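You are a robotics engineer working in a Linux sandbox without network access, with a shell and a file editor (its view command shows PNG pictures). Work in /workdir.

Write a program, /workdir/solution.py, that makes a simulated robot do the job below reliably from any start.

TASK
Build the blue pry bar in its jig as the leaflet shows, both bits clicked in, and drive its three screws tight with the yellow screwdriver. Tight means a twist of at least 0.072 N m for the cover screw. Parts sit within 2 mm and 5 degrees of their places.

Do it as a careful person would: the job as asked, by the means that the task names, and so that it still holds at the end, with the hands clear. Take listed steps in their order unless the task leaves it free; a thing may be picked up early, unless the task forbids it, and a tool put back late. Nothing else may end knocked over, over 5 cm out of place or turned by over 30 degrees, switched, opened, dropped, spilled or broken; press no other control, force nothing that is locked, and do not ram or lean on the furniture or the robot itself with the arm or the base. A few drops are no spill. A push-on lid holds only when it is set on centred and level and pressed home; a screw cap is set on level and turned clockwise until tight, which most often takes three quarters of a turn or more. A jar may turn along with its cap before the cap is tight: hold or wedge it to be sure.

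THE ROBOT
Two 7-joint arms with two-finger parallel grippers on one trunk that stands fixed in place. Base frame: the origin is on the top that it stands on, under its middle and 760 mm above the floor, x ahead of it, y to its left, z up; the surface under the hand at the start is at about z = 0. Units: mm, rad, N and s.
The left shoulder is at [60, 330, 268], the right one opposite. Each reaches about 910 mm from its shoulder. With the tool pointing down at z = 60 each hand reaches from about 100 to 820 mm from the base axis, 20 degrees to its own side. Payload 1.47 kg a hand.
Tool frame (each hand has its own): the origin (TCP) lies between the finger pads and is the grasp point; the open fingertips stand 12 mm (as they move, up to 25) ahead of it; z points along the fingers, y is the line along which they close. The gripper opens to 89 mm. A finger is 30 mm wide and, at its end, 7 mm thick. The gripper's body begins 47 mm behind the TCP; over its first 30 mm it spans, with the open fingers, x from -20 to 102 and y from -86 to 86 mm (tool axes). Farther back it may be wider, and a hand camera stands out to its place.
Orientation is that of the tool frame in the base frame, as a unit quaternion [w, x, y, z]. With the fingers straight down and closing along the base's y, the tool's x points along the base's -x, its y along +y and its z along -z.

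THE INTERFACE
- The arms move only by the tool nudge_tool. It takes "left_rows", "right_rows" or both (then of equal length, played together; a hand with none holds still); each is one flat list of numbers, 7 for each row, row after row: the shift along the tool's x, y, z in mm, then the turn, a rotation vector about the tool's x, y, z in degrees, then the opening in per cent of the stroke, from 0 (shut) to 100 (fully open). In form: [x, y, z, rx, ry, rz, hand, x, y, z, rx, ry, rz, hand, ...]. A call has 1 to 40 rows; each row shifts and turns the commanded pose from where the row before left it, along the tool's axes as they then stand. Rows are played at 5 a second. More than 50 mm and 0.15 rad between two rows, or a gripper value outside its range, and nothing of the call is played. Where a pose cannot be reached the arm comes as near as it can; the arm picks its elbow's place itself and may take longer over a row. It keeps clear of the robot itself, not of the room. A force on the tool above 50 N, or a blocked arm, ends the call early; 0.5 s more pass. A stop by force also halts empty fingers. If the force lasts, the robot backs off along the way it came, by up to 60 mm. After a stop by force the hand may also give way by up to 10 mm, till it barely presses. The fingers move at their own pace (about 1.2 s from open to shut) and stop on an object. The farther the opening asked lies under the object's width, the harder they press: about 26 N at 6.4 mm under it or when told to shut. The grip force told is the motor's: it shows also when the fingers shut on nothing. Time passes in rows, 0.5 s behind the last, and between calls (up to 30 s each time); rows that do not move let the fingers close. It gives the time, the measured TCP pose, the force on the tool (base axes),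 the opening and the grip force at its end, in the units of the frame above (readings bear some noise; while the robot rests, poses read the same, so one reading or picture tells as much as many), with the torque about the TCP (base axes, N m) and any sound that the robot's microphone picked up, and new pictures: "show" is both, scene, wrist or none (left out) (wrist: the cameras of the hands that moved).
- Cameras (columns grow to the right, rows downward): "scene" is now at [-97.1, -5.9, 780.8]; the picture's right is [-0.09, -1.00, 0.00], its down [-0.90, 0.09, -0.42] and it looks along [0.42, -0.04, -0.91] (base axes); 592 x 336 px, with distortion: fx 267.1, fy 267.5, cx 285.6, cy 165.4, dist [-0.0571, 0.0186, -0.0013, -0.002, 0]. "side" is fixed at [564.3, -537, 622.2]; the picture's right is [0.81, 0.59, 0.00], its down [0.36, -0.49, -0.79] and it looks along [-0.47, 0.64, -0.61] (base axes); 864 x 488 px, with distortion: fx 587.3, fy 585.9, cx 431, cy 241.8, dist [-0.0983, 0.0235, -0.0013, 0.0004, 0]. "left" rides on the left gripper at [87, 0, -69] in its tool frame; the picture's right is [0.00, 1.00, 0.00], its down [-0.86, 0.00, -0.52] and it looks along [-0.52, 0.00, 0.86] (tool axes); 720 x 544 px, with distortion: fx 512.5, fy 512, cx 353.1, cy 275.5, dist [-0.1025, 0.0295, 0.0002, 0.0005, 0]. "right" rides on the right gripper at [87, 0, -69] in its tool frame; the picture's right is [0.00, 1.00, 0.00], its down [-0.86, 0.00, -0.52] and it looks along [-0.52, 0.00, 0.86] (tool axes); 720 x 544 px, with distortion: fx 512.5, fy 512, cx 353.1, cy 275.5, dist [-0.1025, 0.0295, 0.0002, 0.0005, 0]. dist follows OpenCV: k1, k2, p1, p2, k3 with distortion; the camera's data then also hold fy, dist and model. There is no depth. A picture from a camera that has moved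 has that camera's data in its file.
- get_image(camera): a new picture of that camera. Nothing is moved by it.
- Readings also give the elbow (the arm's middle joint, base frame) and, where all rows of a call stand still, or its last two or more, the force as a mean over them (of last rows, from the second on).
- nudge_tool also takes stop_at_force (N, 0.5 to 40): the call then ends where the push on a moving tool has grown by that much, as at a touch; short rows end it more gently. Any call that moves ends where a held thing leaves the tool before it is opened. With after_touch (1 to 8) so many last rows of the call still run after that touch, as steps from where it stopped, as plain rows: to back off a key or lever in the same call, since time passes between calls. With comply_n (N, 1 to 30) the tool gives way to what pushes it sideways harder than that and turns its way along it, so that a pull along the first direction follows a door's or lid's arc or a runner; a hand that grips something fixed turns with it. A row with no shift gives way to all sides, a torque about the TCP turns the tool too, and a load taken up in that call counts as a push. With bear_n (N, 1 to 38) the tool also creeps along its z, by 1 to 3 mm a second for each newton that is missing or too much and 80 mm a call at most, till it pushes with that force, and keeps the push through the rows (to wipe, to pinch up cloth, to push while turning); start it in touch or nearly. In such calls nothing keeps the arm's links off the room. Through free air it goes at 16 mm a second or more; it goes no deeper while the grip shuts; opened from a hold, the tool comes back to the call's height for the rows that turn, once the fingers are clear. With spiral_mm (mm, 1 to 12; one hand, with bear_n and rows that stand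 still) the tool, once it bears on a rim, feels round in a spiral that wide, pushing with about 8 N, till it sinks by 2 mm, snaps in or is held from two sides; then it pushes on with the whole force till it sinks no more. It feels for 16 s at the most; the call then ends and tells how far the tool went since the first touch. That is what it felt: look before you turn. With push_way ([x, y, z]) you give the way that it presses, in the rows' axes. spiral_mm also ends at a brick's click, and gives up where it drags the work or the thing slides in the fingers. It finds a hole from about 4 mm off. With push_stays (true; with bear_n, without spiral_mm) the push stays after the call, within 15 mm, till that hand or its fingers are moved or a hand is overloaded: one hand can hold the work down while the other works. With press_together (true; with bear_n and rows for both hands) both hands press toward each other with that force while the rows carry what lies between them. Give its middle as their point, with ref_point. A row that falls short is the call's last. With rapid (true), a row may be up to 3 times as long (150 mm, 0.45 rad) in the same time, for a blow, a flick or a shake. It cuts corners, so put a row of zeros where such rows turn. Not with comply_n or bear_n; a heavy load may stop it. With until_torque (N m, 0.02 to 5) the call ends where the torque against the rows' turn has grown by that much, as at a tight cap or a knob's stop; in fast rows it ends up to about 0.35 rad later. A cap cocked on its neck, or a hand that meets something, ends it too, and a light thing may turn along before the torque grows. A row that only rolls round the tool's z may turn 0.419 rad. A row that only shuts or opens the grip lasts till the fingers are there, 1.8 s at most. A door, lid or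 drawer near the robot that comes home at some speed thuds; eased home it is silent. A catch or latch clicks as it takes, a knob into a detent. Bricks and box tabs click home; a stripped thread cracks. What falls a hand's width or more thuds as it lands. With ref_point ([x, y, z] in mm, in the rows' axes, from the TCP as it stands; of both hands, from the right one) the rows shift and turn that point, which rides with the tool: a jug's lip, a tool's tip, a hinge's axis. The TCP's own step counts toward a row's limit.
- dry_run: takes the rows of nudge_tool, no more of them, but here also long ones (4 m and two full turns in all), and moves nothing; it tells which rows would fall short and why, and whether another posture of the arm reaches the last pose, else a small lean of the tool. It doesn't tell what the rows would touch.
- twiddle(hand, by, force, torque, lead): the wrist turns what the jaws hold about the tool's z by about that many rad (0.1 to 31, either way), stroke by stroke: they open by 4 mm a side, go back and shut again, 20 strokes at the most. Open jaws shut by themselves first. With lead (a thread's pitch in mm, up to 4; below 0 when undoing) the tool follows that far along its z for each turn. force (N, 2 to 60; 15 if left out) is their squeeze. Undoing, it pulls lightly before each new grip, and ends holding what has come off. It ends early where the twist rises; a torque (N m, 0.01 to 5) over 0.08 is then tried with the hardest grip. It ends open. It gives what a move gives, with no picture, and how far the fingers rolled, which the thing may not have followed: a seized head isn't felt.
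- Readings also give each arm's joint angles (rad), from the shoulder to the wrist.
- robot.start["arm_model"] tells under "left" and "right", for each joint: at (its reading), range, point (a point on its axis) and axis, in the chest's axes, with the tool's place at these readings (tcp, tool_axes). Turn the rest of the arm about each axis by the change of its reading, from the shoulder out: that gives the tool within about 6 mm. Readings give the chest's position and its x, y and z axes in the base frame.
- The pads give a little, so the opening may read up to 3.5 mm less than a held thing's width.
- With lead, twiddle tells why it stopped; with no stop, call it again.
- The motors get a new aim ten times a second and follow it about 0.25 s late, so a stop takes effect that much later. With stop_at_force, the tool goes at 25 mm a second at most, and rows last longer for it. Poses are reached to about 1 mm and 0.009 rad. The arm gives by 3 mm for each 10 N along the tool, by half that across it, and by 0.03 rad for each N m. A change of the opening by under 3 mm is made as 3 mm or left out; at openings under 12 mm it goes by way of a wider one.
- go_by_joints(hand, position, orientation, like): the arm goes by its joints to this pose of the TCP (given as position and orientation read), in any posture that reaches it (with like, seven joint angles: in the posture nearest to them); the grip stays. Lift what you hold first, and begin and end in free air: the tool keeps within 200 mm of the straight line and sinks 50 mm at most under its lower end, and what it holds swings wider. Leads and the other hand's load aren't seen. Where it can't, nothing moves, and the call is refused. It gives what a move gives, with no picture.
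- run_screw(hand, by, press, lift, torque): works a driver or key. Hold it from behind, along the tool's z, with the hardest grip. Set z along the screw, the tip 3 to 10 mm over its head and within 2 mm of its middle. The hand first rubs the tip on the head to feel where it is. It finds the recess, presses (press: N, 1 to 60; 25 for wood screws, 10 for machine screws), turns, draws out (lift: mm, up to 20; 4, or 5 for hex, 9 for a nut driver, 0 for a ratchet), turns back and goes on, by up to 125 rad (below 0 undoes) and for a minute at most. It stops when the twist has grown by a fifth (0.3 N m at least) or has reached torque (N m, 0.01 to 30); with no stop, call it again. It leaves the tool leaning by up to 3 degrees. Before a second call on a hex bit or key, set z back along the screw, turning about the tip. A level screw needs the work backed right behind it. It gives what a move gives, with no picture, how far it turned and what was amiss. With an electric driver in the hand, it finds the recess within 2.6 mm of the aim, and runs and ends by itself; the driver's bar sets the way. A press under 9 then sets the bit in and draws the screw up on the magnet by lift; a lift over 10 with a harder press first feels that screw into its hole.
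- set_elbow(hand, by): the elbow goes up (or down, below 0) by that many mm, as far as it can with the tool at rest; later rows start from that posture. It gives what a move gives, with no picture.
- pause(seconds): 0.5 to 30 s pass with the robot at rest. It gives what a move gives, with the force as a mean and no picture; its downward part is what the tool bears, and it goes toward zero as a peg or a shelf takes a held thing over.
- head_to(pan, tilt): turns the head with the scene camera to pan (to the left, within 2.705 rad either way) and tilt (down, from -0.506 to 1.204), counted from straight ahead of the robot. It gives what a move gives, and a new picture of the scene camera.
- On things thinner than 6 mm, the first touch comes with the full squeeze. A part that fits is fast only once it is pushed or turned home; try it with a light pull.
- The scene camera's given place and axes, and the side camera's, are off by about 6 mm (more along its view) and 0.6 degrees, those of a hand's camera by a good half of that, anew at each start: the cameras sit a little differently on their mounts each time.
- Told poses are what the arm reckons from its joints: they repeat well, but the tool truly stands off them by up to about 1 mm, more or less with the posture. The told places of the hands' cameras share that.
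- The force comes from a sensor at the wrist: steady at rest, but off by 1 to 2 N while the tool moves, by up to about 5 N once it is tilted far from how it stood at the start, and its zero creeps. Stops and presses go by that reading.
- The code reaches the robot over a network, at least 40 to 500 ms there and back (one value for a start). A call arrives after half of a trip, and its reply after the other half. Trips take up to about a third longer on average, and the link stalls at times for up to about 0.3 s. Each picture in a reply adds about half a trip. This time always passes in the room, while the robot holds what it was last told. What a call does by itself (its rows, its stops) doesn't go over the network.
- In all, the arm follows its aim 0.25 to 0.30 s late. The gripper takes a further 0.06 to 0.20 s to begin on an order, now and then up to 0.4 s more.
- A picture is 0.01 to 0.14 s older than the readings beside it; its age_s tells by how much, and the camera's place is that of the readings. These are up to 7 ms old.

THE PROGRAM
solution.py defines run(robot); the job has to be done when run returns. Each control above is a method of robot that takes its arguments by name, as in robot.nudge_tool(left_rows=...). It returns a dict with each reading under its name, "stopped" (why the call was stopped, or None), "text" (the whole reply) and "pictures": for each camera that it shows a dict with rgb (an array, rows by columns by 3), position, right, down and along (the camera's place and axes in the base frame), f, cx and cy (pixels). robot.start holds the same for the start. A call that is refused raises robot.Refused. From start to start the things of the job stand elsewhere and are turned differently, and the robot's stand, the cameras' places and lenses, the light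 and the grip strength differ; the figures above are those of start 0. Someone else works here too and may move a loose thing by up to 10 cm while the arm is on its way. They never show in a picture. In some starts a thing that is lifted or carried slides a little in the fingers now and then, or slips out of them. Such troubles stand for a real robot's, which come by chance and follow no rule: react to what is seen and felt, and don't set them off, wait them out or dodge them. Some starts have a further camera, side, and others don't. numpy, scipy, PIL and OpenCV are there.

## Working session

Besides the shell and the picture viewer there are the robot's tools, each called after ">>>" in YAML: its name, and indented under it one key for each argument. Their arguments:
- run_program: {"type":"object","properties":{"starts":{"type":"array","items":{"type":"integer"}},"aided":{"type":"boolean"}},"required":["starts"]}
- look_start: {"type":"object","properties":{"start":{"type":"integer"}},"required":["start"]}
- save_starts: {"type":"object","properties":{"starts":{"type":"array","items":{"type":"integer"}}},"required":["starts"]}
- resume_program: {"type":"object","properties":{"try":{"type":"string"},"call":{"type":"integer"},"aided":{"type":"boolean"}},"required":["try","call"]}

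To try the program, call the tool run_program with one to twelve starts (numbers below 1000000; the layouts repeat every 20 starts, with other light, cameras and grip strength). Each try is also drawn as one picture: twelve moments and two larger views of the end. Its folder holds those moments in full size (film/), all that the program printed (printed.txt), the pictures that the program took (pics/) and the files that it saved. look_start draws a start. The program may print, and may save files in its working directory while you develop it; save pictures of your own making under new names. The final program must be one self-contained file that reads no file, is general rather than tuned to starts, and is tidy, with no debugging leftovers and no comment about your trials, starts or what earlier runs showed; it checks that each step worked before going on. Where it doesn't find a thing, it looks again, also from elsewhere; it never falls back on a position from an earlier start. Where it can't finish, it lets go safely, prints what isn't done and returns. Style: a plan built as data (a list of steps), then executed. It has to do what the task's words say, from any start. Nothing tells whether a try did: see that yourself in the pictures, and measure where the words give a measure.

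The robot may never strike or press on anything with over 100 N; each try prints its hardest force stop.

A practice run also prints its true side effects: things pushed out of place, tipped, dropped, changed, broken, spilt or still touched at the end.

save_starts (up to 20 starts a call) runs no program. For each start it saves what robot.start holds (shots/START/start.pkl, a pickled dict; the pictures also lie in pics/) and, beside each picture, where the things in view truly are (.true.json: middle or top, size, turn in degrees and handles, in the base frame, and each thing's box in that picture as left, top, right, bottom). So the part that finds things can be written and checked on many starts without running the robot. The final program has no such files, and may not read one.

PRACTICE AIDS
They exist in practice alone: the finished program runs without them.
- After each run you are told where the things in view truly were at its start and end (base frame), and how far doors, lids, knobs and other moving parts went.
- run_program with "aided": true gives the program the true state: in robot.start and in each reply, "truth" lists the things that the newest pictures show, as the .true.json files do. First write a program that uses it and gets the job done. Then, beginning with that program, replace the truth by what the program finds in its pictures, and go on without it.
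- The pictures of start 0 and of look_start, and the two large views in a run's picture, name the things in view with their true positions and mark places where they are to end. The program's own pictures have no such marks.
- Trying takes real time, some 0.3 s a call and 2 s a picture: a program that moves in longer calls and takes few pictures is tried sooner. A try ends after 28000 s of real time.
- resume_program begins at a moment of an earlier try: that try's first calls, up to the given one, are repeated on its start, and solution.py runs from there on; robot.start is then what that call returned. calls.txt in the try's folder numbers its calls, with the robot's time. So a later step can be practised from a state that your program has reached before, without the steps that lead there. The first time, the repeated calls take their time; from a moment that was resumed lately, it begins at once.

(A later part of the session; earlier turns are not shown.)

```bash
cd /workdir/dev; cat build.sh; cat m_head.py m_shapes.py m_vision.py
```

```text
#!/bin/bash
# usage: build.sh [-l] files...   (-l adds the dev logging wrapper)
cd /workdir/dev
if [ "$1" = "-l" ]; then shift; L=logwrap.py; fi
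cat m_head.py m_shapes.py m_vision.py $(ls m_find.py 2>/dev/null) m_motion.py "$@" $L > ../solution.py
python3 -c "import ast;ast.parse(open('/workdir/solution.py').read())"
import copy

import cv2
import numpy as np
from scipy.spatial import ConvexHull
from scipy.spatial.transform import Rotation


# ---------------------------------------------------------------- poses (4 x 4 matrices; mm and degrees)

def rot(axis, degrees):
    return Rotation.from_euler(axis, degrees, degrees=True).as_matrix()


def turn(vector):
    """The rotation matrix of a rotation vector in degrees."""
    return Rotation.from_rotvec(np.array(vector, float), degrees=True).as_matrix()


def turn_of(R):
    return Rotation.from_matrix(R).as_rotvec(degrees=True)


def pose(p=(0, 0, 0), R=None):
    T = np.eye(4)
    T[:3, 3] = p
    if R is not None:
        T[:3, :3] = R
    return T


def flat(x, y, z, yaw=0.):
    return pose((x, y, z), rot('z', yaw))


def inv(T):
    return pose(-T[:3, :3].T @ T[:3, 3], T[:3, :3].T)


def carry(T, points):
    return np.asarray(points, float) @ T[:3, :3].T + T[:3, 3]


def raised(T, dz):
    return pose((0, 0, dz)) @ T


def norm(v):
    return np.linalg.norm(v, axis=-1)


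def unit(v):
    v = np.asarray(v, float)
    return v / np.maximum(norm(v), 1e-9)[..., None]


def wrap(degrees):
    return (degrees + 180.) % 360. - 180.


def bearing(v):
    return float(np.degrees(np.arctan2(v[1], v[0])))


def angle(a, b):
    return float(np.degrees(np.arccos(np.clip(unit(a) @ unit(b), -1, 1))))


def steps(reach, step):
    """Evenly spaced values from -reach to reach, 0 among them."""
    n = int(np.ceil(reach / step))
    return np.arange(-n, n + 1) * float(step)


UP = np.array([0., 0., 1.])


# ---------------------------------------------------------------- what the things look like

class Shape:
    """A thing as a camera sees it: points on its edges, convex solids that hide edges, and spots of known colour.

    An edge row holds a point, a tangent, the normals of its two faces, and whether it shows as a line when both
    faces are in view. Otherwise it shows only as an outline.
    """

    def __init__(self):
        self.edges = np.zeros((0, 13))
        self.solids = []
        self.corners = np.zeros((0, 3))
        self.spots = []

    def line(self, a, b, n1=UP, n2=UP, mark=True, step=2.):
        a, b = np.array(a, float), np.array(b, float)
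        n = max(1, int(norm(b - a) / step))
        points = a + np.outer((np.arange(n) + .5) / n, b - a)
        rest = np.tile([*unit(b - a), *unit(n1), *unit(n2), mark], (n, 1))
        self.edges = np.vstack([self.edges, np.c_[points, rest]])

    def outline(self, ring, z, mark=False, step=2.):
        """The rim of a level face that lies on the left of the ring."""
        for a, b in zip(ring, [*ring[1:], ring[0]]):
            out = np.array([b[1] - a[1], a[0] - b[0], 0.])
            self.line((*a, z), (*b, z), UP, unit(out) - .03 * UP, mark, step)

    def circle(self, x, y, z, r, n=16):
        for a in np.arange(n) * 2 * np.pi / n:
            c, s = np.cos(a), np.sin(a)
            self.edges = np.vstack([self.edges, [x + r * c, y + r * s, z, -s, c, 0, *UP, *UP, 1]])

    def solid(self, points):
        points = np.array(points, float)
        self.solids.append(np.unique(ConvexHull(points).equations.round(5), axis=0))
        self.corners = np.vstack([self.corners, points])

    def prism(self, ring, low, high):
        self.solid([(*p, z) for p in ring for z in (low, high)])

    def lathe(self, profile, place=np.eye(4), sides=24, marks=(), facets=False, step=2., section=1.):
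        """A body turned about the z of place; profile is a list of (z, radius), marks the z of visible rings."""
        a = np.arange(sides) * 2 * np.pi / sides
        u, v = section * np.cos(a), section * np.sin(a)
        rings = np.array([carry(place, np.c_[r * u, r * v, np.full(sides, z)]) for z, r in profile])
        faces = unit(np.cross(np.roll(rings[:-1], -1, 1) - rings[:-1], rings[1:] - rings[:-1]))
        cap = np.tile(place[:3, 2], (1, sides, 1))
        faces = np.concatenate([-cap, faces, cap])
        for i, (z, _) in enumerate(profile):
            for j in range(sides):
                self.line(rings[i, j], rings[i, (j + 1) % sides], faces[i, j], faces[i + 1, j], z in marks, step)
                if i:
                    self.line(rings[i - 1, j], rings[i, j], faces[i, j - 1], faces[i, j], facets, step)
        for i in range(len(profile) - 1):
            self.solid(rings[i:i + 2].reshape(-1, 3))

    def add(self, other, T):
        """Takes in the edges and solids of another shape that stands at T."""
        turned = (other.edges[:, 3:12].reshape(-1, 3) @ T[:3, :3].T).reshape(-1, 9)
        self.edges = np.vstack([self.edges, np.c_[carry(T, other.edges[:, :3]), turned, other.edges[:, 12]]])
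        self.solids += [planes @ inv(T) for planes in other.solids]
        self.corners = np.vstack([self.corners, carry(T, other.corners)])

    def paint(self, colour, xs, ys, z):
        """Spots that have this colour; 'not blue' and the like for spots that do not."""
        self.spots.append((colour, np.array([(x, y, z) for x in xs for y in ys], float)))


def box(x0, x1, y0, y1):
    return [(x0, y0), (x1, y0), (x1, y1), (x0, y1)]


ALONG_X = pose(R=rot('y', 90) @ rot('z', 90))

# The three plates share one frame: x runs to the pry tip, z = 0 is the underside.
SCREW_HOLES = (-65.5, -11.5, 70.5)
PINS = (-54.5, 60.)
POCKETS = (10., 40.)
DRIVER_LENGTH = 204.
NOTCH = [(-44.6, -11), (-44.2, -9.2), (-46, -7.7), (-44.6, -5.8), (-39.2, -4.1), (-36, -4.4), (-25.3, -11)]
NOSE = [(73.6, -11), (79.5, -6.1), (79.5, 6.1), (73.6, 11)]


def blue_plate(cover):
    s, top = Shape(), 3 if cover else 4
    s.outline([(-79.5, -11), *NOTCH, *NOSE, (-79.5, 11)], top)
    for x in SCREW_HOLES:
        s.circle(x, 0, top, 2.9 if cover else 2.35)
    s.paint('blue', np.arange(-74, 71, 12), [7.5], top)
    s.paint('blue', [-74, -62, -50, *np.arange(-20, 71, 12)], [-7.5], top)
    s.paint('not blue', [-40, -36], [-8.5], top)
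    s.paint('not blue', np.arange(-70, 71, 20), [-16, 16], top)
    s.paint('not blue', [-84, 84], [-6, 0, 6], top)
    s.paint('not blue' if cover else 'blue', np.arange(0, 51, 10), [0], top)
    if cover:
        for part in (box(-79.5, -4.6, -4, 11), box(-25, 73.6, -11, -4.8), box(-5, 73.6, 4.8, 11), box(54.6, 79.5, -6, 6)):
            s.prism(part, 0, top)
        s.outline(box(-4.6, 54.6, -4.8, 4.8)[::-1], top, mark=True)
        for x in PINS:
            s.circle(x, 0, top, 2., 12)
    else:
        s.prism(box(-79.5, 73.6, -4, 11), 0, top)
        s.prism(box(-25, 73.6, -11, 0), 0, top)
        for x in PINS:
            s.lathe([(top, 1.5), (12.5, 1.5), (15.3, .8)], pose((x, 0, 0)), sides=12)
    return s


def core():
    s = Shape()
    ring = [(-79.4, -11), *NOTCH, (87.1, -11), (87.1, 11), (-79.4, 11)]
    s.outline(ring, 6)
    s.edges = s.edges[s.edges[:, 0] < 87]
    s.line((87.1, -11, 6), (87.1, 11, 6))
    s.line((106.5, -10.7, 1), (106.5, 10.7, 1))
    for y in (-1, 1):
        s.line((87.1, 11 * y, 6), (106.5, 10.7 * y, 1), UP, (0, y, 0), False)
    s.prism(box(-79.4, 87.1, -4, 11), 0, 6)
    s.prism(box(-25, 87.1, -11, 0), 0, 6)
    s.solid([(x, y, z) for x, h in ((87.1, 6), (106.5, 1)) for y in (-10.7, 10.7) for z in (0, h)])
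    for x in SCREW_HOLES:
        s.circle(x, 0, 6, 2.9)
    for x in PINS:
        s.circle(x, 0, 6, 2., 12)
    for x, colour in zip(POCKETS, ('red', 'green')):
        s.outline(box(x - 14, x + 14, -4.3, 4.3)[::-1], 6)
        for y in (-7.6, 7.6):
            s.circle(x, y, 6, 1.9, 12)
        s.paint(colour, [x], [-7.6, 7.6], 6)
    s.paint('grey', [-74, -48, -30, -20, 25, 65, 80], [-2, 7], 6)
    return s


def clip():
    """Its origin is under its pin hole."""
    s = Shape()
    back = [(-17.9, 1.2), (4.7, 1.2), (9., 5.8), (26.5, 5.8), (32.3, 1.3), (35., 2.8)]
    for (x0, z0), (x1, z1) in zip(back, back[1:]):
        top = (z0 - z1, 0, x1 - x0)
        s.solid([(x, y, z - d) for x, z in ((x0, z0), (x1, z1)) for y in (-5.9, 5.9) for d in (0, 1.2)])
        s.line((x0, -5.9, z0), (x0, 5.9, z0), top, top, step=1.5)
        for y in (-5.9, 5.9):
            s.line((x0, y, z0), (x1, y, z1), top, (0, y, 0), step=1.5)
    s.line((35, -5.9, 2.8), (35, 5.9, 2.8), step=1.5)
    s.circle(-11, 0, 1.2, 2.95)
    s.circle(0, 0, 1.2, 2., 12)
    s.paint('gold', [-16, -5.5, 3], [-4, 4], 1.2)
    s.paint('gold', [12, 18, 24], [-3.5, 0, 3.5], 5.8)
    s.paint('not gold', [-12, 0, 12, 24], [-9, 9], 1.2)
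    return s


def bit(colour):
    """Its origin is the middle of its axis; x runs to its tip."""
    s = Shape()
    s.lathe([(-12.4, 3.2), (-11.8, 3.67), (-5.7, 3.67), (-.4, 3.67)], ALONG_X, 6, (-12.4, -5.7, -.4), True, 1.)
    if colour == 'red':
        s.solid([(x, y, z * h) for x, h in ((0, 2.4), (12.5, .4)) for y in (-2.2, 2.2) for z in (-1, 1)])
        s.line((12.5, -2.9, .4), (12.5, 2.9, .4), step=1.)
        for y in (-2.95, 2.95):
            s.line((0, y, 0), (12.5, y, .4), step=1.)
    else:
        s.lathe([(0, 2.95), (7.8, 2.95), (12.5, .4)], ALONG_X, step=1.)
    s.paint(colour, [-4.4, -3, -1.7], [-2, 0, 2], 2.8)
    s.paint('not ' + colour, [-9, 3], [-2, 0, 2], 2.8)
    s.paint('grey', [-10, -8, 2, 4, 6, 8, 10], [0], 2.4)
    return s


def screw():
    """Its origin is the end of its shank; z runs to its head."""
    s = Shape()
    s.lathe([(11, 4.45), (14.2, 4.45), (15.3, 4.1), (16, 3.4)], marks=(14.2,), step=1.)
    s.lathe([(0, 2.), (.7, 2.4), (11, 2.4)], step=1.)
    return s


def jig():
    """Its origin is on the bench under its middle; x runs the way its arrow points."""
    s = Shape()
    s.outline(box(-109.7, 109.7, -32.8, 32.8), 16, step=3.)
    s.outline(box(-92.7, 65.8, -7.85, 7.85), 22.2, mark=True)
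    s.outline([(84.2, -8.05), (102.2, 0), (84.2, 8.05)], 16, mark=True, step=1.5)
    s.prism(box(-110, 110, -33, 33), 0, 16)
    s.prism(box(-92.7, 65.8, -7.85, 7.85), 16, 22)
    for x, y, top, r in [(x, y, 29.3, 1.4) for x, y in (*box(-75.9, 40.1, -14.5, 14.5), (-96.4, 0))] + [(69.5, 0, 25.6, 1.8)]:
        s.lathe([(16, 3), (top - 3.5, 3), (top, r)], pose((x, y, 0)), sides=12, marks=(top,), step=3.)
    s.paint('yellow', [88, 92], [-2.5, 0, 2.5], 16)
    s.paint('not yellow', [88, 96], [-12, 12], 16)
    s.paint('grey', np.arange(-100, 101, 25), [-28, 26], 16)
    return s


def screwdriver(whole):
    """Its origin is the middle of its butt; x runs to its tip. The handle is a rounded square."""
    s = Shape()
    s.lathe([(104 if whole else 180, 2.4), (196, 2.4), (DRIVER_LENGTH, .5)], ALONG_X, sides=16, step=2. if whole else 3.)
    if whole:
        a = np.arange(24) * np.pi / 12
        section = 1 - .037 * np.cos(a) + .022 * np.sin(a) + .035 * np.cos(2 * a) - .044 * np.cos(4 * a) + .023 * np.sin(4 * a)
        handle = [(0, 3.7), (1.2, 9.4), (3.8, 13.3), (8.6, 16.3), (17.4, 16.3), (41, 16.1), (54, 16), (66.2, 14.7),
                  (78.5, 12.2), (85.2, 12.4), (94.2, 13.3), (99.2, 12.3), (102, 10), (102.9, 3.1)]
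        s.lathe(handle, ALONG_X, marks=(17.4, 78.5), step=3., section=section)
        s.paint('yellow', [7, 13, 85, 92, 99], [-7, 0, 7], 10)
        s.paint('not yellow', [25, 40, 55, 70, 112], [-7, 7], 10)
    return s


def finger_reach(gap):
    """How far the fingertips stand ahead of the TCP at this opening."""
    return float(np.interp(gap, [0, 20, 32, 45, 67, 89], [25, 25.2, 24.8, 23.6, 19.3, 12]))


def fingers(gap):
    """Both fingers in the tool frame, with the edges that show as their outline in the hand's own camera."""
    s = Shape()
    tip = finger_reach(gap)
    for side in (-1, 1):
        s.prism(box(-15.5, 15.5, side * gap / 2, side * (gap / 2 + 8)), -60, tip + .5)
        s.prism(box(-15.5, 15.5, side * gap / 2, side * (gap / 2 + 10)), -60, tip - 17)
        for ends in ([(-9, 0, -1.7), (9, 0, -1.7)], [(-14.35, 0, -7), (-14.43, 0, -32)], [(13, 3, .45), (13, 6, .45)],
                     [(15, 7.52, -5), (15, 7.52, -15)], [(15, 8.46, -22), (15, 8.57, -36)]):
            s.line(*[(x, side * (gap / 2 + y), tip + z) for x, y, z in ends], (1, 0, 0), (1, 0, 0), step=.8)
    return s


SHAPES = {'jig': jig(), 'screwdriver': screwdriver(True), 'tip': screwdriver(False),
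          'back plate': blue_plate(False), 'core': core(),
          'cover plate': blue_plate(True), 'clip': clip(), 'red bit': bit('red'), 'green bit': bit('green'),
          'screw': screw()}


# ---------------------------------------------------------------- fitting shapes to pictures

def moved(T, x):
    """T shifted by x[:3] and turned by x[3:], both along its own axes."""
    return T @ pose(x[:3], turn(x[3:6]))


def pick(image, uv):
    """The image's values at these pixel places."""
    grid = uv.reshape(-1, uv.shape[-2], 2).astype(np.float32)
    rows = [cv2.remap(image, g[..., 0], g[..., 1], cv2.INTER_LINEAR) for g in np.array_split(grid, 1 + len(grid) // 30000)]
    return np.concatenate(rows).reshape(uv.shape[:-1] + image.shape[2:])


class View:
    """One picture of a hand's camera, with the poses of the camera and of the tool."""

    def __init__(self, picture, tool, gap, mount, tint):
        self.rgb, self.tool, self.gap, self.tint = picture['rgb'], tool, gap, tint
        self.camera = tool @ mount
        self.focus = np.array([picture['f'], picture.get('fy', picture['f'])], float)
        self.centre = np.array([picture['cx'], picture['cy']], float)
        self.dist = np.array(picture.get('dist', np.zeros(5)), float)
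        self.size = np.array(self.rgb.shape[1::-1])
        self.smooth = cv2.GaussianBlur(self.rgb.astype(np.float32), (0, 0), .7)
        self.blinds = [(fingers(gap), tool)]
        self.cache = {}

    def project(self, points, camera=None):
        q = carry(inv(self.camera if camera is None else camera), points)
        x, y = (np.clip(q[..., i] / np.maximum(q[..., 2], 1e-3), -1.5, 1.5) for i in (0, 1))
        k1, k2, p1, p2, k3 = self.dist
        r = x * x + y * y
        g = 1 + r * (k1 + r * (k2 + r * k3))
        bent = np.stack([x * g + 2 * p1 * x * y + p2 * (r + 2 * x * x), y * g + p1 * (r + 2 * y * y) + 2 * p2 * x * y], -1)
        return bent * self.focus + self.centre

    def sees(self, points, others=(), slack=.35):
        """Which points lie in the picture with neither a finger nor one of the other (shape, pose) before them."""
        uv = self.project(points)
        seen = ((uv > 4) & (uv < self.size - 5)).all(-1)
        for shape, T in [*self.blinds, *others]:
            start, eye = carry(inv(T), points), carry(inv(T), self.camera[:3, 3])
            for planes in shape.solids:
                height = start @ planes[:, :3].T + planes[:, 3]
                rate = eye @ planes[:, :3].T + planes[:, 3] - height
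                cross = -(height + slack) / np.where(abs(rate) < 1e-9, 1e-9, rate)
                enter = np.where(rate <= -1e-9, cross, 0).max(1).clip(0)
                leave = np.where(rate > -1e-9, cross, 1).min(1)
                seen &= leave <= enter
        return seen

    def edges(self, shape, T, others=()):
        """The points and tangents, in the shape's frame, of the edges that show when it stands at T."""
        e = shape.edges
        sight = unit(carry(inv(T), self.camera[:3, 3]) - e[:, :3])
        a, b = (sight * e[:, 6:9]).sum(1) > 0, (sight * e[:, 9:12]).sum(1) > 0
        e = e[((a != b) | (a & b & (e[:, 12] > 0))) & (abs((sight * e[:, 3:6]).sum(1)) < .97)]
        if len(e):
            e = e[self.sees(carry(T, e[:, :3]), [(shape, T), *others])]
        return e[:, :3], e[:, 3:6]

    def normals(self, T, points, tangents):
        uv = self.project(carry(T, points))
        along = unit(self.project(carry(T, points + .1 * tangents)) - uv)
        return uv, np.c_[-along[:, 1], along[:, 0]]

    def seek(self, uv, normals, reach):
        """How far along each normal the picture's nearest strong edge lies, and how strong it is."""
        s = steps(reach + 1, .5)
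        line = uv[:, None] + normals[:, None] * s[None, :, None]
        across = np.c_[normals[:, 1], -normals[:, 0]][:, None]
        profile = sum(pick(self.smooth, line + k * across) for k in (-1, 0, 1)) / 3
        slope = norm(profile[:, 2:] - profile[:, :-2]) / np.sqrt(profile[:, 1:-1].mean(2) + 20) * 11
        peak = (slope[:, 1:-1] >= slope[:, :-2]) & (slope[:, 1:-1] > slope[:, 2:])
        worth = peak * np.sqrt(slope[:, 1:-1]) * np.exp(-.6 * (s[2:-2] / reach) ** 2)
        i, n = worth.argmax(1) + 1, np.arange(len(uv))
        a, b, c = slope[n, i - 1], slope[n, i], slope[n, i + 1]
        return s[i + 1] + (.25 * (a - c) / np.minimum(a - 2 * b + c, -1e-6)).clip(-.5, .5), b * peak.any(1)

    def edge_maps(self, spread):
        """For eight ways that an edge may face, how clearly there is one within so many pixels (0 to 1)."""
        if spread not in self.cache:
            self.cache[spread] = edge_maps(self.smooth, spread)
        return self.cache[spread]

    def search(self, shape, T, offsets, spread, others=()):
        """Of the poses that these offsets make of T, the one whose edges match best, and its score."""
        points, tangents = self.edges(shape, T, others)
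        if len(points) < 8:
            return T, 0.
        keep = np.unique(np.linspace(0, len(points) - 1, 160).astype(int))
        points, tangents = points[keep], tangents[keep]
        way = facing(self.normals(T, points, tangents)[1])
        offsets = np.array(offsets, float)
        shifted = np.einsum('kij,nj->kni', turn(offsets[:, 3:]), points) + offsets[:, None, :3]
        uv = np.rint(self.project(carry(T, shifted))).astype(int).clip(0, self.size - 1)
        score = self.edge_maps(spread)[way, uv[..., 1], uv[..., 0]].mean(1)
        return moved(T, offsets[score.argmax()]), float(score.max())


def facing(normals):
    return np.rint(np.arctan2(normals[:, 1], normals[:, 0]) / np.pi * 8).astype(int) % 8


def edge_maps(image, spread):
    gx, gy = (cv2.Sobel(image, cv2.CV_32F, *d, scale=1 / 8) for d in ((1, 0), (0, 1)))
    gain = 121 / (image.mean(2) + 20)
    xx, xy, yy = ((a * b).sum(2) * gain for a, b in ((gx, gx), (gx, gy), (gy, gy)))
    strength = np.sqrt(xx + yy) + 1e-6
    crest = (strength / cv2.dilate(strength, np.ones((3, 3), np.uint8))) ** 2
    level = strength ** 2 / (strength ** 2 + 9 ** 2) * crest
    maps = []
    for a in np.arange(8) * np.pi / 8:
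        agree = ((xx - yy) * np.cos(2 * a) + 2 * xy * np.sin(2 * a)) / strength ** 2
        m = (level * agree.clip(0) ** 2).astype(np.float32)
        if spread:
            disc = cv2.getStructuringElement(cv2.MORPH_ELLIPSE, (2 * spread + 1,) * 2)
            m = cv2.GaussianBlur(cv2.dilate(m, disc), (0, 0), .5 * spread)
        maps.append(m)
    return np.array(maps)


def offsets(*ranges):
    """All combinations of (reach, step) along x, y, z and about x, y, z; None stands for no change."""
    axes = [steps(*r) if r else [0.] for r in ranges]
    return np.stack(np.meshgrid(*axes, indexing='ij'), -1).reshape(-1, 6)


def solve(residuals, x, sigma, width, rounds=4):
    """Robust Gauss-Newton with a prior of zero mean and these standard deviations on x."""
    for _ in range(rounds):
        r = residuals(x)
        J = np.array([(residuals(x + 1e-3 * d) - r) / 1e-3 for d in np.eye(len(x))]).T
        w = 1 / (1 + (r / width) ** 2) ** 2 / (3 * width) ** 2
        H = J.T @ (J * w[:, None]) + np.diag(sigma ** -2.)
        x = x - np.linalg.solve(H, J.T @ (w * r) + x / sigma ** 2)
    return x


def matches(view, shape, T, reach, others=()):
    """Edge points of the shape at T with the places and normals of the picture's edges next to them."""
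    points, tangents = view.edges(shape, T, others)
    if not len(points):
        return points, np.zeros((0, 2)), np.zeros((0, 2)), np.zeros(0)
    uv, normals = view.normals(T, points, tangents)
    away, strength = view.seek(uv, normals, reach)
    found = strength > 7
    return points[found], (uv + normals * away[:, None])[found], normals[found], np.where(found, away, np.inf)


def refine(views, shape, T, sigma, others=(), reaches=(4, 3, 2, 2), start=None):
    """The pose near T that fits the pictures best, and the share of its edges that the last one shows there."""
    x = np.zeros(6)
    if start is not None:
        D = inv(T) @ start
        x = np.r_[D[:3, 3], turn_of(D[:3, :3])]
    for reach in reaches:
        found = [(view, *matches(view, shape, moved(T, x), reach, others)[:3]) for view in views]
        if len(found[-1][1]) < 8:
            return T, 0.

        def residuals(x):
            at = moved(T, x)
            return np.concatenate([((view.project(carry(at, points)) - uv) * normals).sum(1)
                                   for view, points, uv, normals in found])
        x = solve(residuals, x, np.array(sigma, float), max(.7, reach / 2.5))
    away = matches(views[-1], shape, moved(T, x), 2, others)[3]
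    return moved(T, x), float((abs(away) < 1).sum() / (len(away) + 5))


def calibrate(views):
    """The camera's true pose on its hand, from the outline of the open fingers, and how well that was seen."""
    view = copy.copy(views[0])
    view.smooth, view.cache, view.blinds = np.max([v.smooth for v in views], 0), {}, []
    outline = fingers(view.gap)
    outline.solids = []
    T = view.search(outline, view.tool, offsets(*[(12, 1.2)] * 3, None, None, None), 4)[0]
    T, share = refine([view], outline, T, (5, 5, 5, .2, .2, .2), reaches=(6, 4, 3, 2, 2))
    return inv(T) @ view.camera, share
```

```bash
cd /workdir/dev; cat m_find.py m_motion.py
```

```text
# ---------------------------------------------------------------- finding things

def ramp(v, low, high):
    return ((v - low) / (high - low)).clip(0, 1)


def hues(rgb, tint):
    """Red over green, yellow over blue, and how much yellower than halfway from wood to brass the pixels are."""
    r, g, b = np.moveaxis(np.log(rgb + 4), -1, 0)
    rosy, warm = r - g - tint[0], (r + g) / 2 - b - tint[1]
    return rosy, warm, .36 * np.tanh(warm / .92) - rosy


def tint_of(views):
    """The camera's colour cast, from pictures of the dark bench with the wooden board on it."""
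    rgb = np.vstack([v.smooth[:340:3, ::3].reshape(-1, 3) for v in views])
    tint = np.median(hues(rgb, (.1, .2))[:2], 1)
    rosy, warm, brassy = hues(rgb, tint)
    wood = (warm > .4) & (abs(brassy + .05) < .13) & (rgb.max(1) > 100)
    if wood.sum() > 300:
        tint[0] -= np.median(brassy[wood]) + .05
    return tint


def colours(rgb, tint):
    """For each colour's name, how well these pixels show it (0 to 1)."""
    rosy, warm, brassy = hues(rgb, tint)
    lit = ramp(rgb.max(-1), 30, 55)
    return {'blue': lit * ramp(-warm, .15, .35) * ramp(-rosy, .08, .22),
            'red': lit * ramp(rosy - .5 * warm, .1, .25) * ramp(rosy, .1, .25),
            'green': lit * ramp(-rosy, .06, .16) * ramp(warm, -.2, -.05),
            'yellow': lit * ramp(warm, .35, .6) * ramp(brassy, .03, .08) * ramp(rosy, -.1, 0),
            'gold': lit * ramp(warm, .15, .35) * ramp(brassy, -.035, .015) * ramp(rosy, -.1, 0),
            'grey': ramp(rgb.max(-1), 50, 85) * ramp(-abs(warm), -.45, -.25) * ramp(-abs(rosy), -.25, -.15)}


def agreement(shares, names):
    """One score from the shares of each group of spots that show their colour."""
    weights = np.array([.4 if name.startswith('not') else 1. for name in names])
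    return np.exp(np.tensordot(weights / weights.sum(), np.log(.1 + .9 * np.array(shares)), 1))


def colour_score(view, shape, T, others=()):
    shares = []
    for name, spots in shape.spots:
        points = carry(T, spots)
        has = colours(pick(view.smooth, view.project(points)[None])[0], view.tint)[name.split()[-1]]
        shares.append(np.where(view.sees(points, others), 1 - has if name.startswith('not') else has, .5).mean())
    return float(agreement(shares, [name for name, _ in shape.spots]))


def plan_view(view, area, z, grain):
    """The picture as seen from straight above on the level z: places, pixels, and which of them are in view."""
    x0, x1, y0, y1 = area
    places = np.stack(np.broadcast_arrays(np.arange(x0, x1, grain)[:, None], np.arange(y0, y1, grain), z), -1)
    coarse = places[::4, ::4]
    seen = view.sees(coarse.reshape(-1, 3)).reshape(coarse.shape[:2]).repeat(4, 0).repeat(4, 1)
    return places, pick(view.smooth, view.project(places)), seen[:places.shape[0], :places.shape[1]]


def distinct(ranked, count, gap, twist=25):
    """The first so many of these (score, pose) that are not near a better one."""
    kept = []
    for score, T in ranked:
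        if all(norm((T - K)[:2, 3]) > gap or angle(T[:3, 0], K[:3, 0]) > twist for _, K in kept):
            kept.append((score, T))
            if len(kept) == count:
                break
    return kept


def by_colour(view, shape, area, level, count):
    """Level poses at which the shape's colours match the picture best."""
    names, spots = zip(*shape.spots)
    reach = norm(np.vstack(spots)[:, :2]).max()
    grain, anchor = (1. if reach > 40 else .5), spots[0][len(spots[0]) // 2]
    places, rgb, seen = plan_view(view, area, level + anchor[2], grain)
    maps, rim = colours(rgb, view.tint), int(2.2 * reach / grain)
    stride = 3 if names[0] == 'blue' else 2
    seeds = np.argwhere((maps[names[0]] * seen)[::stride, ::stride] > .4) * stride
    maps = {name: np.pad(np.where(seen, maps[name.split()[-1]], .5), rim, constant_values=.5) for name in set(names)}
    yaws = np.arange(0, 360, np.degrees(2.5 * grain / reach))
    scores = np.zeros((len(yaws), len(seeds)))
    for i, yaw in enumerate(yaws):
        shares = []
        for name, points in shape.spots:
            cells = seeds[:, None] + rim + np.rint(((points - anchor) @ rot('z', yaw).T)[:, :2] / grain).astype(int)
            has = maps[name][cells[..., 0], cells[..., 1]].mean(1)
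            shares.append(1 - has if name.startswith('not') else has)
        scores[i] = agreement(shares, names)
    best = zip(*np.unravel_index(np.argsort(-scores, None)[:1500], scores.shape))
    return distinct(((scores[i, j], flat(*places[tuple(seeds[j])], yaws[i]) @ pose(-anchor)) for i, j in best), count, 6)


def settle(view, shape, T, others=(), slack=4., depth=8.):
    """Fits the shape to the picture from a rough pose; gives a score and the pose."""
    centre = shape.corners.mean(0)
    reach = norm(shape.corners - centre).max()
    sight = view.camera[:3, 3] - carry(T, centre)
    pixel = norm(sight) / view.focus[0]
    spread = int(np.clip(round(slack / pixel / 3), 1, 4))
    step = 1.3 * spread * pixel
    swing = np.degrees(step / reach)
    grid = offsets((slack, step), (slack, step), None, None, None, (min(3 * swing, 12), swing))
    stride = step * norm(sight) / reach
    tries = [view.search(shape, pose(unit(sight) * d) @ T, grid, spread, others)
             for d in (steps(depth, stride) if depth > stride / 2 else [0])]
    start = max(tries, key=lambda t: t[1])[0]
    T, share = refine([view], shape, start, (5, 5, 3, 1.5, 1.5, 5), others, (spread + 2, 3, 2, 2))
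    return share * colour_score(view, shape, T, others), T


def find_shape(view, shape, area, levels, others=()):
    """Poses that the shape may have in the picture, as (score, pose), the best first."""
    rough = [T for z in levels for score, T in by_colour(view, shape, area, z, 6) if score > .45]
    return distinct(sorted((settle(view, shape, T, others) for T in rough), key=lambda t: -t[0]), 4, 6)


def find_heads(view, area, z):
    """Bright, grey discs of the size of a screw's head at about the height z, as (score, pose), the best first."""
    grain = .4
    places, rgb, seen = plan_view(view, area, z, grain)
    light = np.log(rgb[..., 2] + 15)

    def ring(image, radius):
        shifts = radius / grain * np.c_[np.cos(np.arange(16) * np.pi / 8), np.sin(np.arange(16) * np.pi / 8)]
        return np.array([cv2.warpAffine(image, np.c_[np.eye(2), s], image.shape[::-1], borderMode=cv2.BORDER_REPLICATE)
                         for s in shifts])
    rim = np.maximum(ring(light, 3.1), ring(light, 3.7))
    round_ = np.sort(ramp(rim - np.minimum(ring(light, 4.7), ring(light, 5.3)), 0, .5), 0)[:12].mean(0)
    recess = ramp(rim.mean(0) - np.sort(ring(light, 1.9), 0)[:5].mean(0), -.05, .2)
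    grey = ring(colours(rgb, view.tint)['grey'].astype(np.float32), 3.2).mean(0)
    score = cv2.GaussianBlur(round_ * recess * grey * seen, (0, 0), 1.)
    peaks = np.argwhere((score == cv2.dilate(score, np.ones((15, 15), np.uint8))) & (score > .15))
    return sorted(((float(score[i, j]), pose(places[i, j] - 15 * UP)) for i, j in peaks), key=lambda t: -t[0])


# ---------------------------------------------------------------- moving a hand

class Trouble(Exception):
    """A step did not work."""


FLIP = np.diag([1., -1., -1.])
SHOULDERS = {'left': np.array([60., 330., 268.]), 'right': np.array([60., -330., 268.])}
MOUNT = pose((87, 0, -69), rot('y', -31.17) @ rot('z', 90))
STROKE = 88.9
LANDING = np.diag([.35] * 3 + [.13] * 3) ** 2
MISS = []


def pointing_down(yaw, lean=0.):
    """Tool axes with the camera toward yaw; lean swings the fingers toward that side."""
    return rot('z', yaw) @ rot('y', -lean) @ FLIP


def heading(R):
    """The yaw of pointing_down that is nearest to these tool axes."""
    _, _, z, w = Rotation.from_matrix(R @ FLIP).as_quat()
    return wrap(np.degrees(2 * np.arctan2(z, w)))


class Hand:
    """One arm. Rows count from the commanded pose, which is not told, so it is kept here as aim."""

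    def __init__(self, robot, name):
        self.robot, self.name, self.shoulder = robot, name, SHOULDERS[name]
        self.side = 1 if name == 'left' else -1
        self.mount, self.tint, self.opening = MOUNT, np.zeros(2), STROKE
        self.read(robot.start)
        self.reset()

    def read(self, reply):
        w, x, y, z = reply[self.name + '_orientation']
        self.at = pose(reply[self.name + '_position'], Rotation.from_quat([x, y, z, w]).as_matrix())
        self.gap = reply[self.name + '_finger_gap']
        self.force = np.array(reply[self.name + '_wrist_force'])
        self.joints = np.array(reply[self.name + '_joint angles'])
        self.reply = reply

    def radius(self, p):
        return float(norm((p - self.shoulder)[:2]))

    def twist(self, T):
        """How far the camera's side is turned from pointing away from the shoulder."""
        return wrap(heading(T[:3, :3]) - bearing(T[:3, 3] - self.shoulder))

    def room(self, *poses):
        """About how many mm the arm has to spare at the worst of these poses."""
        spare = []
        for T in poses:
            tcp, body, wrist = carry(T, [(0, 0, 0), (0, 0, -130), (0, 0, -247)])
            spare += [self.radius(body) - np.interp(tcp[2], (45, 105, 210), (194, 178, 154)),
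                      norm((body - self.shoulder * (1, -1, 1))[:2]) - np.interp(tcp[2], (105, 210), (178, 234)),
                      norm(body[:2]) - 125, 715 - self.radius(wrist), 2 * (168 - abs(self.twist(T))),
                      640 - np.hypot(self.radius(wrist) - 76, wrist[2] - self.shoulder[2])]
        return float(min(spare))

    def posture(self, T):
        """Joint angles near those that reach T with the elbow up."""
        out = T[:3, 3] - 247 * T[:3, 2] - self.shoulder
        r, z = norm(out[:2]) - 76, out[2]
        d = np.clip(np.hypot(r, z), 150, 640)
        lift = np.pi / 2 - np.arctan2(z, r) - np.arccos((297.7 ** 2 + d * d - 351.2 ** 2) / (2 * 297.7 * d)) - .177
        bend = np.arccos((d * d - 297.7 ** 2 - 351.2 ** 2) / (2 * 297.7 * 351.2)) + .4
        roll = np.radians(np.clip(self.twist(T), -170, 170))
        return [float(a) for a in (-self.side * np.radians(bearing(out)), lift, 0, bend, 0, np.pi - lift - bend, self.side * roll)]

    def path(self, A, B, step=45., swing=8.):
        """Poses on the straight way from A to B, turning the way round that the wrist allows."""
        ends = [bearing(T[:3, 3] - self.shoulder) + self.twist(T) for T in (A, B)]
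        first, last = (rot('z', -h) @ T[:3, :3] for h, T in zip(ends, (A, B)))
        tilt, shift = turn_of(last @ first.T), B[:3, 3] - A[:3, 3]
        n = int(np.ceil(max(1, norm(shift) / step, (abs(ends[1] - ends[0]) + norm(tilt)) / swing)))
        return [pose(A[:3, 3] + shift * t, rot('z', ends[0] + (ends[1] - ends[0]) * t) @ turn(tilt * t) @ first)
                for t in np.arange(1, n + 1) / n]

    def rows(self, start, poses):
        rows = []
        for T in poses:
            D = inv(start) @ T
            rows += [*D[:3, 3], *turn_of(D[:3, :3]), 100 * self.opening / STROKE]
            start = T
        return {self.name + '_rows': [float(v) for v in rows]}

    def play(self, poses, free=True, **options):
        """Plays up to 40 poses and says whether the last was reached; free means that nothing is touched."""
        start, goal = self.aim, poses[-1]
        self.read(self.robot.nudge_tool(**self.rows(start, poses), **options))
        stopped = self.reply['stopped'] or 'out of reach' in self.reply['text']
        if stopped:
            way = unit(goal[:3, 3] - start[:3, 3])
            goal = pose(way * ((self.at - goal)[:3, 3] @ way)) @ goal
            self.doubt[:3, :3] += 2 * np.outer(way, way)
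        self.follow(goal, free and not stopped)
        return not stopped

    def follow(self, goal, weigh):
        """Takes goal as the new aim; a Kalman filter mends it from where the tool came to rest."""
        shift = (goal - self.aim)[:3, 3]
        F = np.eye(6)
        F[:3, 3:] = np.radians(np.cross(np.eye(3), shift)).T
        self.aim, self.doubt = goal, F @ self.doubt @ F.T + LANDING / 300
        miss = np.r_[(self.at - goal)[:3, 3], turn_of(self.at[:3, :3] @ goal[:3, :3].T)]
        if norm(miss[:3]) > 3 or norm(miss[3:]) > 1.5:
            self.reset()
        elif weigh and norm(shift) > 1:
            gain = self.doubt @ np.linalg.inv(self.doubt + LANDING)
            self.doubt = self.doubt - gain @ self.doubt
            mend = gain @ miss
            self.aim = pose(goal[:3, 3] + mend[:3], turn(mend[3:]) @ goal[:3, :3])
            MISS.append((self.name, LOG.n, miss, shift, np.sqrt(np.diag(self.doubt))))

    def reset(self):
        self.aim, self.doubt = self.at, 2 * LANDING

    def go(self, *goals, step=45., swing=8., **options):
        """Goes through these poses in straight lines."""
        poses = []
        for goal in goals:
            poses += self.path(poses[-1] if poses else self.aim, goal, step, swing)
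        poses.append(poses[-1])
        while poses:
            part, poses = poses[:40], poses[40:]
            if not self.play(part, **({} if poses else options)):
                raise Trouble(f'the {self.name} hand stopped short: {self.reply["stopped"] or "out of reach"}')

    def feel(self, goal, force, step=1.2):
        """Goes slowly toward goal until it touches something; gives how many mm short it stopped."""
        self.play((self.path(self.aim, goal, step) + [goal])[-40:], False, stop_at_force=force)
        return float(norm(self.aim[:3, 3] - goal[:3, 3]))

    def swing_to(self, T):
        """Goes to T by the joints, elbow up; for high, free air only."""
        x, y, z, w = Rotation.from_matrix(T[:3, :3]).as_quat()
        self.read(self.robot.go_by_joints(hand=self.name, position=[float(v) for v in T[:3, 3]],
                                          orientation=[float(v) for v in (w, x, y, z)], like=self.posture(T)))
        self.reset()

    def grip(self, opening, **options):
        self.opening = opening
        self.play([self.aim] * 2, **options)

    def view(self):
        return View(self.reply['pictures'][self.name], self.at, self.gap, self.mount, self.tint)

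    def look(self, *goals):
        self.go(*goals or [self.aim], show='wrist')
        return self.view()
```

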